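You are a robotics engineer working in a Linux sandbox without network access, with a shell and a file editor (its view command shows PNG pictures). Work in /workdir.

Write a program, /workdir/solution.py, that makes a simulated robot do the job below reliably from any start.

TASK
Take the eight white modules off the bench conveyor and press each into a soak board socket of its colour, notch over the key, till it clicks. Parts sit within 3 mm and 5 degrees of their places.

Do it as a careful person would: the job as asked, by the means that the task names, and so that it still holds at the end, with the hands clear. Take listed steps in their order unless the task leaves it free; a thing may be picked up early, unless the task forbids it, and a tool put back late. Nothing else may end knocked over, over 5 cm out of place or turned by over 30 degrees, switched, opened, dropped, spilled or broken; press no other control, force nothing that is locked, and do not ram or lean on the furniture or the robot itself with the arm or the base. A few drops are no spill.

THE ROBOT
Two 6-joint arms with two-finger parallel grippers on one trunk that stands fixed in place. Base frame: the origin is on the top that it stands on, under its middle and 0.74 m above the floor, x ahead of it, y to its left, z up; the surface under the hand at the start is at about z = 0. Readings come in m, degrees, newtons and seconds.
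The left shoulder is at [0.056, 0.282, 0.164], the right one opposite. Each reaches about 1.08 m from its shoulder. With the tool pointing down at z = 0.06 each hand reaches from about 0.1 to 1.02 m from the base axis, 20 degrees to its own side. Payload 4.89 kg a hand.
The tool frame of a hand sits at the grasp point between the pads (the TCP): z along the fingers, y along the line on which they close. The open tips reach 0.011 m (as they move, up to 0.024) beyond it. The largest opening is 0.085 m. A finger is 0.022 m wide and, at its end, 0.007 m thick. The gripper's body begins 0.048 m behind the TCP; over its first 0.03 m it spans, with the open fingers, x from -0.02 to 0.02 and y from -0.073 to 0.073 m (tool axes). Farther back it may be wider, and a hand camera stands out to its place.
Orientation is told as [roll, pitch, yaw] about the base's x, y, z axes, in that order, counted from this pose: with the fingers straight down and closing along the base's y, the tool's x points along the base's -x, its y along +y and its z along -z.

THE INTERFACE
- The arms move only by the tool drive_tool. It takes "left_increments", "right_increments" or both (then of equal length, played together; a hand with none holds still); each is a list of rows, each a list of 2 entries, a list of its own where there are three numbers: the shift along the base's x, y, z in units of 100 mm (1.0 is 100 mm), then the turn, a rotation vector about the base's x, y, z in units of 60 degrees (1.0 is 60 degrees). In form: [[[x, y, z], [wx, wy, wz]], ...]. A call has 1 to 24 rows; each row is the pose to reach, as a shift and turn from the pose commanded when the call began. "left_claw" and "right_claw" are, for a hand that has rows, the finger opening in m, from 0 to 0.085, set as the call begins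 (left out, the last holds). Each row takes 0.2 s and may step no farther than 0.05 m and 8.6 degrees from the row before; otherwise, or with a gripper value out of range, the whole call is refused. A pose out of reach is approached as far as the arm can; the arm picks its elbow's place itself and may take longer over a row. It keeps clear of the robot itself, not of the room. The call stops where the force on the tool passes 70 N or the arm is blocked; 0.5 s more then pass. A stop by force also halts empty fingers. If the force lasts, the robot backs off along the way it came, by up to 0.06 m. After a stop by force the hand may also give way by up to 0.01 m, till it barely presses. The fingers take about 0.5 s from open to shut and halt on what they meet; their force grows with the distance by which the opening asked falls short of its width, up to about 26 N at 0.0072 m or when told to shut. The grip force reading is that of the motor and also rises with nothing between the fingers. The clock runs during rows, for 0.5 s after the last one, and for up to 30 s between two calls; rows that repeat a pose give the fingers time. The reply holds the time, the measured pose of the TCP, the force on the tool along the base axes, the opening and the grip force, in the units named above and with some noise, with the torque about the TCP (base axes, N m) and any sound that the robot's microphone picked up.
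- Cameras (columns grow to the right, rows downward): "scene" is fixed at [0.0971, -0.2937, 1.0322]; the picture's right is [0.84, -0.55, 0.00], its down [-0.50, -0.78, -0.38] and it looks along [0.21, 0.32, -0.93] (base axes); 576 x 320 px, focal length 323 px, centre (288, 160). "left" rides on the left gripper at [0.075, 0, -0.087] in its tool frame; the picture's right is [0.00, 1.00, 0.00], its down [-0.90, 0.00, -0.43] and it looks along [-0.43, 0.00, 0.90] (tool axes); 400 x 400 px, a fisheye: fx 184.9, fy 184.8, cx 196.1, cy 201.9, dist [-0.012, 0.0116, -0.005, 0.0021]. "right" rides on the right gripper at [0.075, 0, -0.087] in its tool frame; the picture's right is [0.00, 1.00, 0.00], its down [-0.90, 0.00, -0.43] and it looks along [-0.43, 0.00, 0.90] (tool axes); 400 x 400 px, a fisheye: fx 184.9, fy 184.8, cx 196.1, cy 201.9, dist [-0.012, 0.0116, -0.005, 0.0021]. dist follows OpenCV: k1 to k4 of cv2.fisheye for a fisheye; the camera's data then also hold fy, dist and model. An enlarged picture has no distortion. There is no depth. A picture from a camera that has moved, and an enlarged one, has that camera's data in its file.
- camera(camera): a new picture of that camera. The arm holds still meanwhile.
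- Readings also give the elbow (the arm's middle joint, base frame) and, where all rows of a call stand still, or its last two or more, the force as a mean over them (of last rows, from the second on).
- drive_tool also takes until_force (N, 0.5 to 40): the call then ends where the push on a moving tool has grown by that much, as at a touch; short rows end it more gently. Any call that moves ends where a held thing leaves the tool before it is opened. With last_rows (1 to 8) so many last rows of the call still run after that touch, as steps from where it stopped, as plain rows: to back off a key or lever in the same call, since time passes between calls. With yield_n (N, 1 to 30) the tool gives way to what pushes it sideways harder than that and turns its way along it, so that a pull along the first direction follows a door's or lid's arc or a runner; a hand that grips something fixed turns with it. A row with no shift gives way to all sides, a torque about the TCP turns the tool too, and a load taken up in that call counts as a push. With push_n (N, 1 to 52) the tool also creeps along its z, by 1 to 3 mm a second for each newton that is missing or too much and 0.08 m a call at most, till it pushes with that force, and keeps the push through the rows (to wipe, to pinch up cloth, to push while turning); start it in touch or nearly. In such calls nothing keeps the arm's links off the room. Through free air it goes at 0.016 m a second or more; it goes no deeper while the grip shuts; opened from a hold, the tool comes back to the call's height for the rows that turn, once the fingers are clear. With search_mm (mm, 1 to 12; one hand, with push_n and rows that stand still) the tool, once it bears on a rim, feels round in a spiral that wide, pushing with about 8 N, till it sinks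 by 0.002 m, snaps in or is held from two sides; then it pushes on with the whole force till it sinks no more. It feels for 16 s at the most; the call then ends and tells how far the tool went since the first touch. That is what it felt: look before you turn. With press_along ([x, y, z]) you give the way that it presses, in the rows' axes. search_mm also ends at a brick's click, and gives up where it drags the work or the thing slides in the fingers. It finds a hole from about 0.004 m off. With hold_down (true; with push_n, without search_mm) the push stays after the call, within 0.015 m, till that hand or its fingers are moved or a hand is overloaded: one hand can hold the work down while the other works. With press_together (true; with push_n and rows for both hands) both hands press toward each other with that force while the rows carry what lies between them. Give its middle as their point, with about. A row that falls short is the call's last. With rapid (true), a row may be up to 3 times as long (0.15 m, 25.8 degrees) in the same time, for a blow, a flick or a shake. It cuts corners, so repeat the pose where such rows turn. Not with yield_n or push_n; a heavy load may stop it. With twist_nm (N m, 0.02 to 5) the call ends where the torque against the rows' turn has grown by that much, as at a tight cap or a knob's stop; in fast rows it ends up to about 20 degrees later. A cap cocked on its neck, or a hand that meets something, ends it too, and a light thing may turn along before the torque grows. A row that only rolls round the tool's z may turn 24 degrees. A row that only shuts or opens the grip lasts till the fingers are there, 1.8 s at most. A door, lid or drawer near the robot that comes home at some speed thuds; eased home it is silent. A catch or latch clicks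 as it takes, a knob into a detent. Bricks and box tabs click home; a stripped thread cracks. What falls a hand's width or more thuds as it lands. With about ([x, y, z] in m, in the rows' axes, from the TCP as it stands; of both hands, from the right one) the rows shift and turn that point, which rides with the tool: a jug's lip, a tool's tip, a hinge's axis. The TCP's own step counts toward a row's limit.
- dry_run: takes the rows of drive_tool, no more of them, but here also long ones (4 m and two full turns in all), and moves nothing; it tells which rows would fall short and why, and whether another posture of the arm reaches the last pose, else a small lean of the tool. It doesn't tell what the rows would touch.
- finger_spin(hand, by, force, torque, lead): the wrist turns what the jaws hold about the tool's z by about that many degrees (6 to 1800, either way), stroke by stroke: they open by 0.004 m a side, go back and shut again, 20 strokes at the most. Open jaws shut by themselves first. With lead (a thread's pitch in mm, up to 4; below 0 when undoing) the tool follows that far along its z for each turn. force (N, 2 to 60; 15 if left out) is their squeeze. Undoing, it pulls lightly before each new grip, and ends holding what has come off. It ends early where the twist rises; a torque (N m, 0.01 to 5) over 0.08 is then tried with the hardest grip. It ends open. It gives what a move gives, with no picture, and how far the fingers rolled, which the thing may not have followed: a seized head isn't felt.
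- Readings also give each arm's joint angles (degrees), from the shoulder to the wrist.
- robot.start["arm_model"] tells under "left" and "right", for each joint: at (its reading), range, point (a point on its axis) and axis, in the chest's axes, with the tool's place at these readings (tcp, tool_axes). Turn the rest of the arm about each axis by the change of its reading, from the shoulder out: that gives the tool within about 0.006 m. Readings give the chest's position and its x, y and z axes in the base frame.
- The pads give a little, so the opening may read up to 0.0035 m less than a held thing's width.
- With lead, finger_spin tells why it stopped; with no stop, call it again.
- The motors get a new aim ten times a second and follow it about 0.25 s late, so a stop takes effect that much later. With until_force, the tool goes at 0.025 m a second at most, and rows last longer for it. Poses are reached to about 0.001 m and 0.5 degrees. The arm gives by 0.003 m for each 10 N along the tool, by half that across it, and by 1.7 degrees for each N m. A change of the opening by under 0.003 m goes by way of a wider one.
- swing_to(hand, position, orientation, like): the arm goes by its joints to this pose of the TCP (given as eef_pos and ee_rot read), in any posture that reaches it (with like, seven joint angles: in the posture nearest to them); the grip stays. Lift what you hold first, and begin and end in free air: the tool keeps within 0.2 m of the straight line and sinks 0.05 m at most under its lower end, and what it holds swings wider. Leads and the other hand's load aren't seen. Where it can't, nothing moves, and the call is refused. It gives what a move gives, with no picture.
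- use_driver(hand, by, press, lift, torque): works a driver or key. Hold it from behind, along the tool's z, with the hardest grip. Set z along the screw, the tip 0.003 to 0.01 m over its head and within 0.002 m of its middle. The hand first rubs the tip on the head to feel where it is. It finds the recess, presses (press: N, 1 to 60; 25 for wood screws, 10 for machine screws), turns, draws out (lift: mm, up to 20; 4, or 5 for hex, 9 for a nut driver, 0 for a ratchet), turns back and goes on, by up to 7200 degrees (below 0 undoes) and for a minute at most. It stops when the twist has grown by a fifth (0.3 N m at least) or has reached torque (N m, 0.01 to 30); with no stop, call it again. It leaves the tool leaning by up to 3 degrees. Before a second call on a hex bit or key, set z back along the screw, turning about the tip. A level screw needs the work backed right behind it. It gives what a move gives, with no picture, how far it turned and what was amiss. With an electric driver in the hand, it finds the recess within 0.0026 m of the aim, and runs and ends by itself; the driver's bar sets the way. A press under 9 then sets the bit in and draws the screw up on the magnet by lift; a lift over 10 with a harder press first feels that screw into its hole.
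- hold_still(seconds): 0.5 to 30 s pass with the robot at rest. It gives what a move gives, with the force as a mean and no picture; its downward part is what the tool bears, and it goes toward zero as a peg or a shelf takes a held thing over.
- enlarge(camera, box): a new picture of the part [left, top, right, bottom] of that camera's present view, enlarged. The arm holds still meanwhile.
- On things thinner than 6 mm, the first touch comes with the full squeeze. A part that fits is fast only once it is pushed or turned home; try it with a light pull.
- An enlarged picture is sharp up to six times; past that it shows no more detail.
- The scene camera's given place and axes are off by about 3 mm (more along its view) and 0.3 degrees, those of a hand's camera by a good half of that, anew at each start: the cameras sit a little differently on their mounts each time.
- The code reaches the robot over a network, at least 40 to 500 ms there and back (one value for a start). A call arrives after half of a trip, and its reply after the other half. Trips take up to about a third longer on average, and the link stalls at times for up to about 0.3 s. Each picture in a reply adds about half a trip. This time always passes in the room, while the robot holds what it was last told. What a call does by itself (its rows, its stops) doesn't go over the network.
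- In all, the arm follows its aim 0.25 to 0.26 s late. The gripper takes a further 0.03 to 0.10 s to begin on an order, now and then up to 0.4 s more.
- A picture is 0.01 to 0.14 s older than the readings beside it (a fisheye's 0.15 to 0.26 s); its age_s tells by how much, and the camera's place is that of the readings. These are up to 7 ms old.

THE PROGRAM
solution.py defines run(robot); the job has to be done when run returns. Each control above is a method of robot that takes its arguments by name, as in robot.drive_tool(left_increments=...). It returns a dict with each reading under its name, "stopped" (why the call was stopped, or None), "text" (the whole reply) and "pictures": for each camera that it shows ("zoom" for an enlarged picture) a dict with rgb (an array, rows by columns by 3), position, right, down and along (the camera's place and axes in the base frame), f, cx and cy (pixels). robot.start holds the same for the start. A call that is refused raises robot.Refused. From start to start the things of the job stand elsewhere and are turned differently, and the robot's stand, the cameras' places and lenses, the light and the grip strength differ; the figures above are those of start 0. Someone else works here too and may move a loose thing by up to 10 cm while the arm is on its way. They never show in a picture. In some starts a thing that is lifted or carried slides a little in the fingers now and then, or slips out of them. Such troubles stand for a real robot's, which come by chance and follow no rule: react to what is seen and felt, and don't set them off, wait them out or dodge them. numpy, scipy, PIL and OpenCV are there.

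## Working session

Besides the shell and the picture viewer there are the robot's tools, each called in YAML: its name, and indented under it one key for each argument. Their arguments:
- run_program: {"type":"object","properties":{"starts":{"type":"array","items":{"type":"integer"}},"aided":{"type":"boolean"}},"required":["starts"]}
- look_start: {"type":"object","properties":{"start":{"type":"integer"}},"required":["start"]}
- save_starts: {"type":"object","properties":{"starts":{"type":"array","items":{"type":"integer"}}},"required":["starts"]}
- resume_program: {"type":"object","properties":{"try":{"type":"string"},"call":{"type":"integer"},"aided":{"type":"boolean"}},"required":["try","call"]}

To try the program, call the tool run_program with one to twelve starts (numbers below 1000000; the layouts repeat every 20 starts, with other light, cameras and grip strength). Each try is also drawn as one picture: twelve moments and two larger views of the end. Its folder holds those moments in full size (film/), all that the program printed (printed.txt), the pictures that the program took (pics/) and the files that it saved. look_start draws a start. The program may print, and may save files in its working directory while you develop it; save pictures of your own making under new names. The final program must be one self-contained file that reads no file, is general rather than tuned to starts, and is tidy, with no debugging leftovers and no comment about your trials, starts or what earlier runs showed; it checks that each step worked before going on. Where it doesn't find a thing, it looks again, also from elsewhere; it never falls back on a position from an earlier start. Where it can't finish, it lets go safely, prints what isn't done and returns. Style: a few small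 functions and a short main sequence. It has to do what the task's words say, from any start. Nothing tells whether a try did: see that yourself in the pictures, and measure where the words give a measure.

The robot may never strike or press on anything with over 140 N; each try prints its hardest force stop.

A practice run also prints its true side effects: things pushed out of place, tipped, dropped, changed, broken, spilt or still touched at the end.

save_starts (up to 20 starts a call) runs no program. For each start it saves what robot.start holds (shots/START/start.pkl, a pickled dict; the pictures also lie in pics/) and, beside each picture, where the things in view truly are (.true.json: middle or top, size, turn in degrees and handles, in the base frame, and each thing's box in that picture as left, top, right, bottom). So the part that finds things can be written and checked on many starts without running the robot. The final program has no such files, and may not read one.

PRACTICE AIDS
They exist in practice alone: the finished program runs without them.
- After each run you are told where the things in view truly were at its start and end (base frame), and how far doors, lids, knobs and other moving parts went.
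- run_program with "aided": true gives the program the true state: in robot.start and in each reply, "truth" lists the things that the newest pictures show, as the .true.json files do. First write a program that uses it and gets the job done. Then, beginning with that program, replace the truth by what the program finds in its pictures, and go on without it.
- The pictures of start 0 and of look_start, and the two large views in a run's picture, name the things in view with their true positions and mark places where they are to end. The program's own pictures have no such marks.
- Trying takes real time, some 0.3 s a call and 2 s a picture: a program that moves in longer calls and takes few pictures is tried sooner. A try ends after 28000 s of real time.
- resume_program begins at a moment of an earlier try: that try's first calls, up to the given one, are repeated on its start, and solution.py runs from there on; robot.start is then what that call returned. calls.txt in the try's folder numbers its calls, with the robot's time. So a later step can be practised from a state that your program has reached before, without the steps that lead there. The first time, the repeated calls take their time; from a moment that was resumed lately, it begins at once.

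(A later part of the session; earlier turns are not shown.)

View /workdir/v/final_a.png

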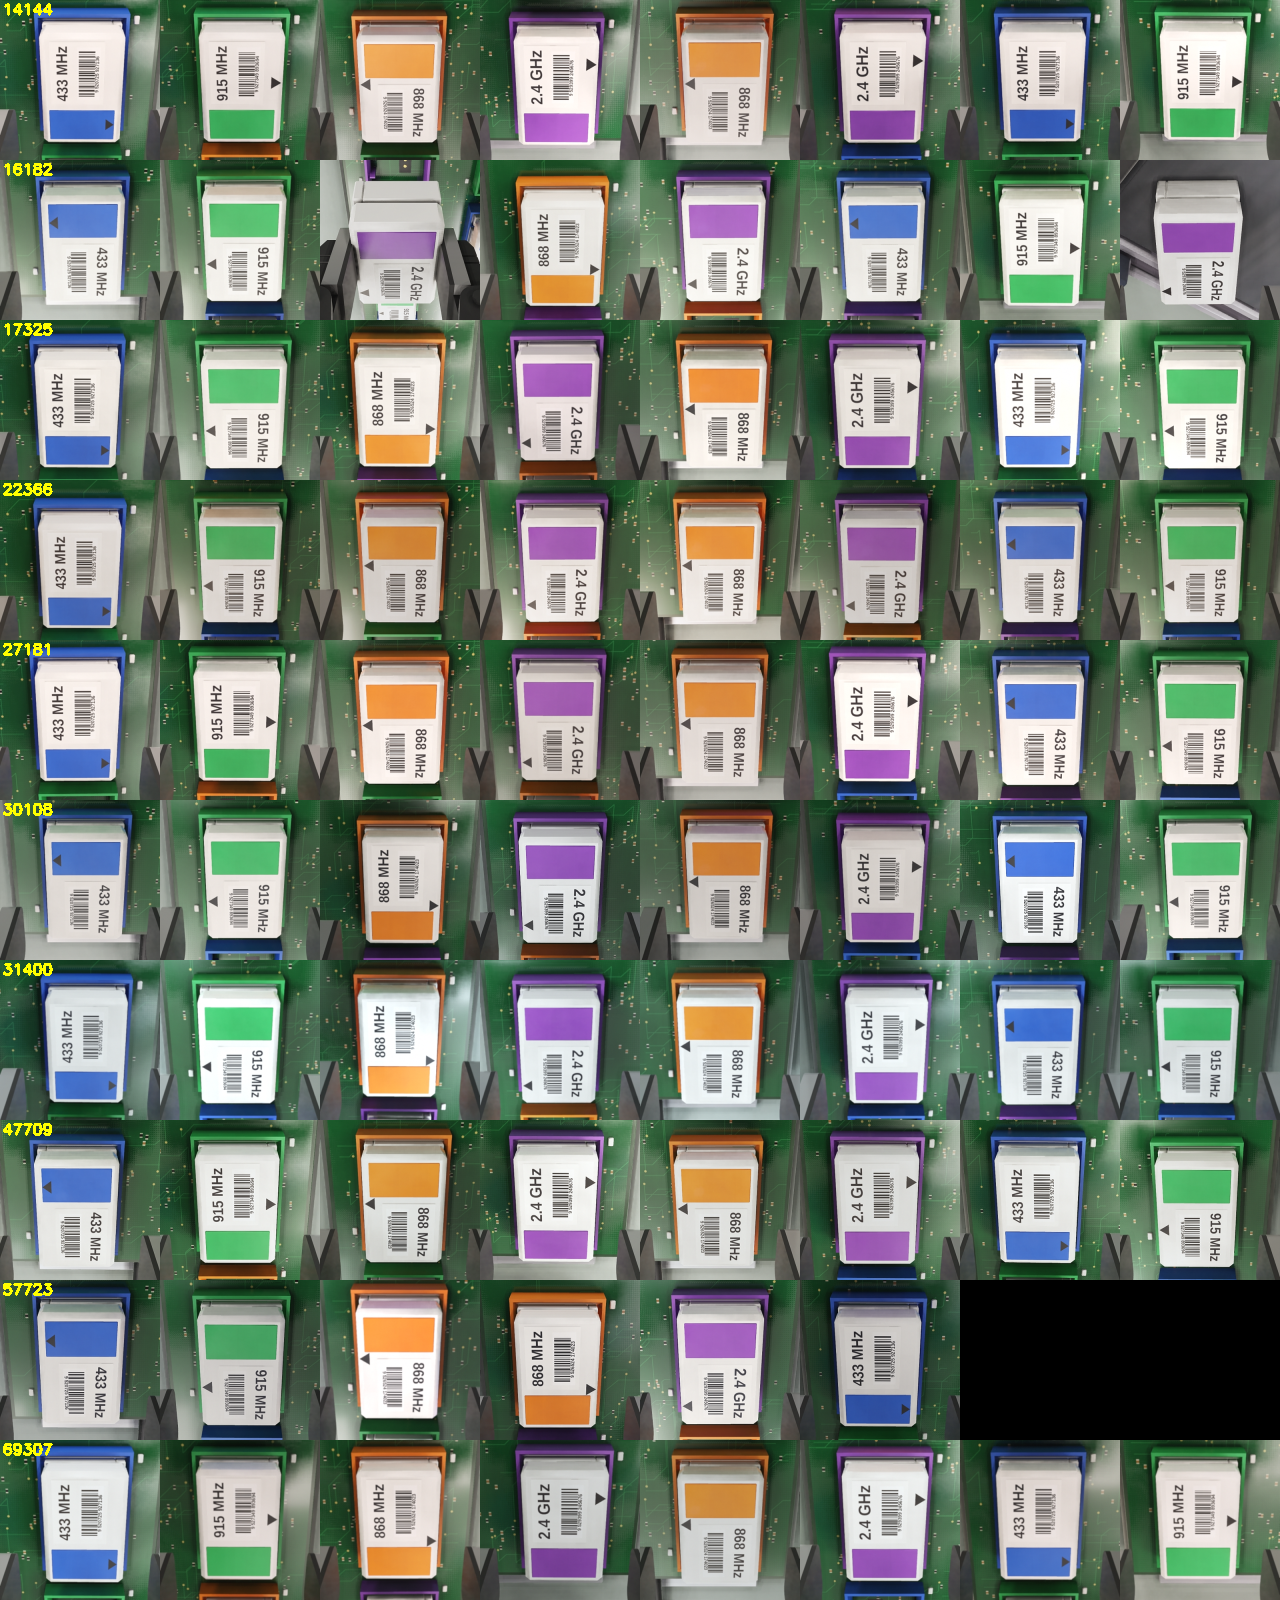

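View /workdir/v/final_b.png

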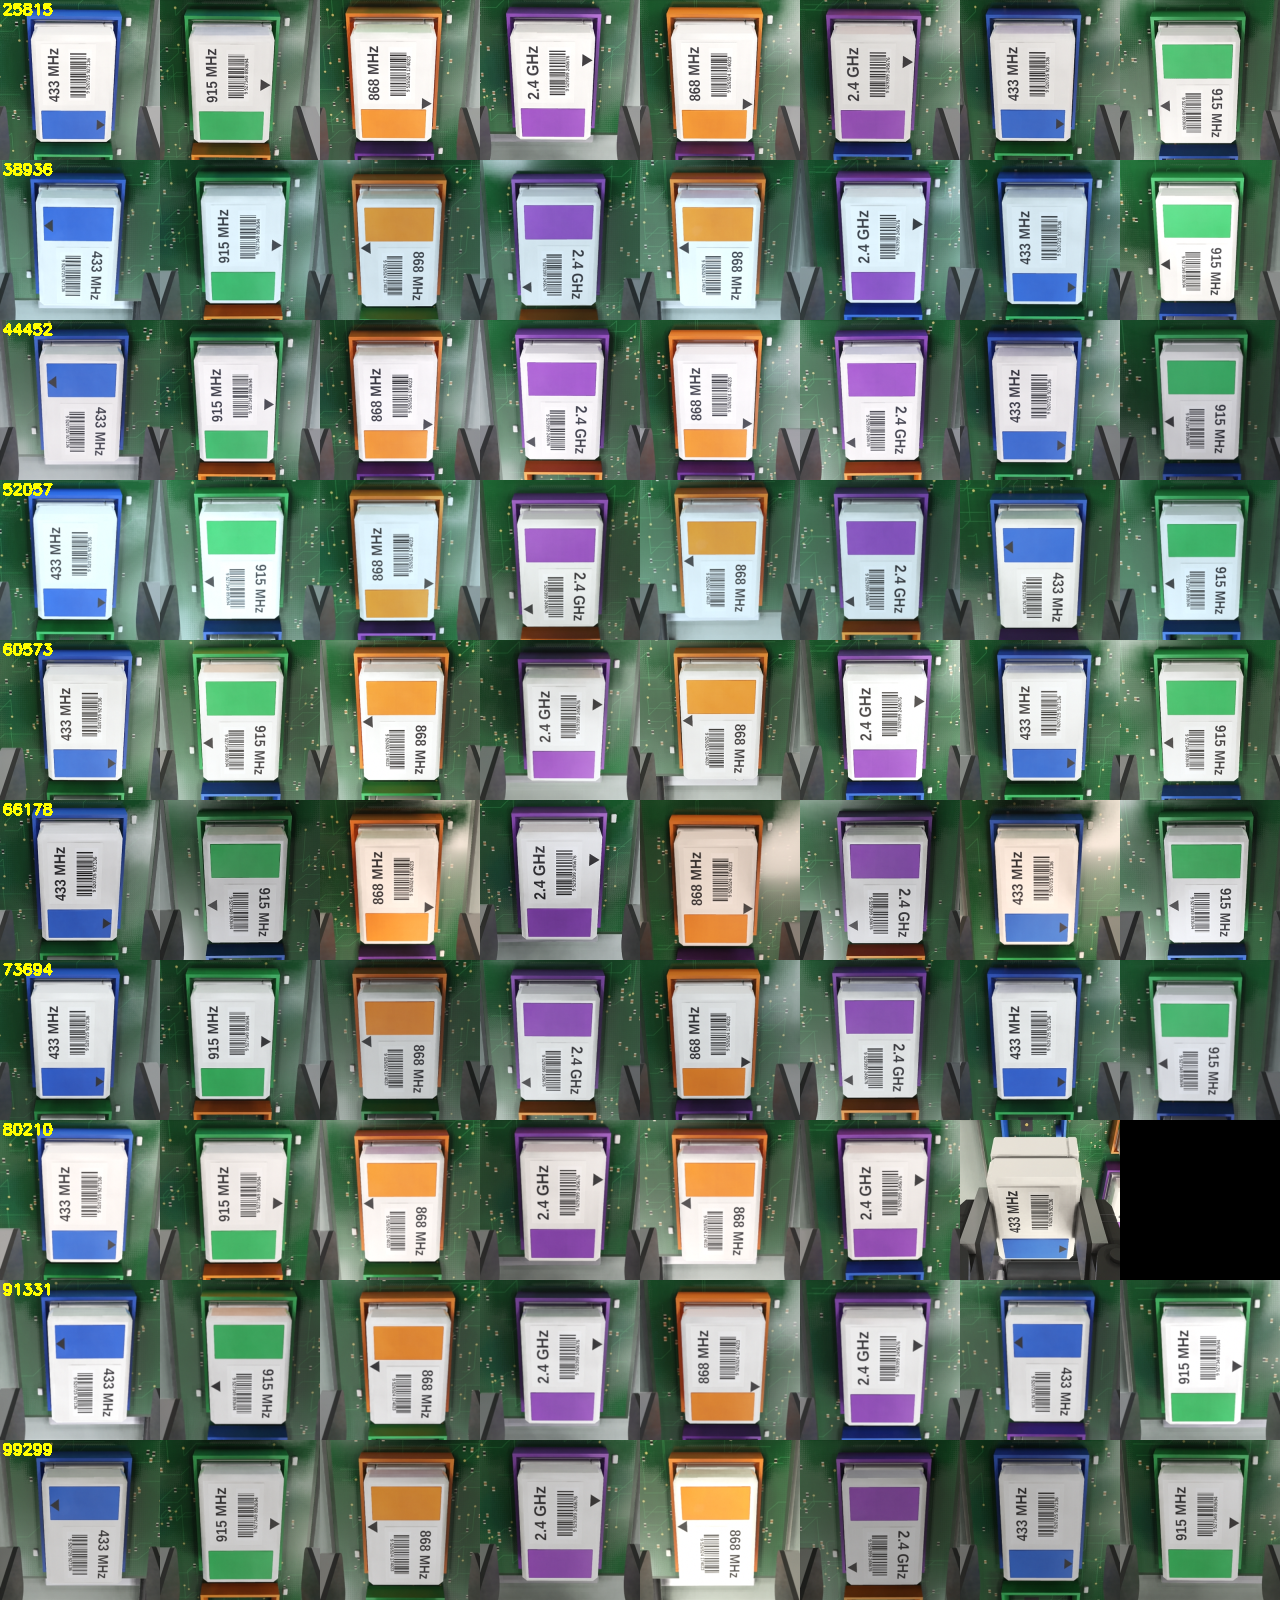

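```bash
cd /workdir && python - <<'EOF'
import glob,cv2,numpy as np
ims=[]
for run,n in [('024_start16182',226),('024_start16182',310),('024_start57723',201),('024_start57723',304),('025_start80210',281),('025_start80210',309)]:
    im=cv2.imread(glob.glob(f'runs/{run}/pics/{n:03d}_zoom.png')[0]); s=220/max(im.shape[:2]); im=cv2.resize(im,None,fx=s,fy=s,interpolation=cv2.INTER_AREA)
    c=np.zeros((220,220,3),np.uint8); c[:im.shape[0],:im.shape[1]]=im[:220,:220]; cv2.putText(c,f'{run[9:]}/{n}',(2,14),0,0.5,(0,255,255),2); ims.append(c)
cv2.imwrite('v/final_c.png',np.hstack(ims))
EOF
cat runs/024_*/printed.txt runs/025_*/printed.txt | sort | uniq -c; cmp solution.py final_v3.py && echo unchanged
```

```text
      7 A module left the fingers and isn't seated; looking for it.
      7 A module wasn't at its place or couldn't be taken; looking again.
     20 All eight modules are seated.
      6 Laying a module on the belt for a new grip.
unchanged
```

View /workdir/v/final_c.png

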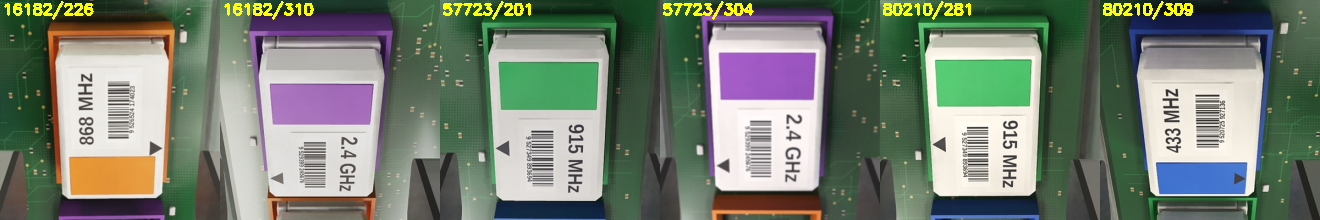

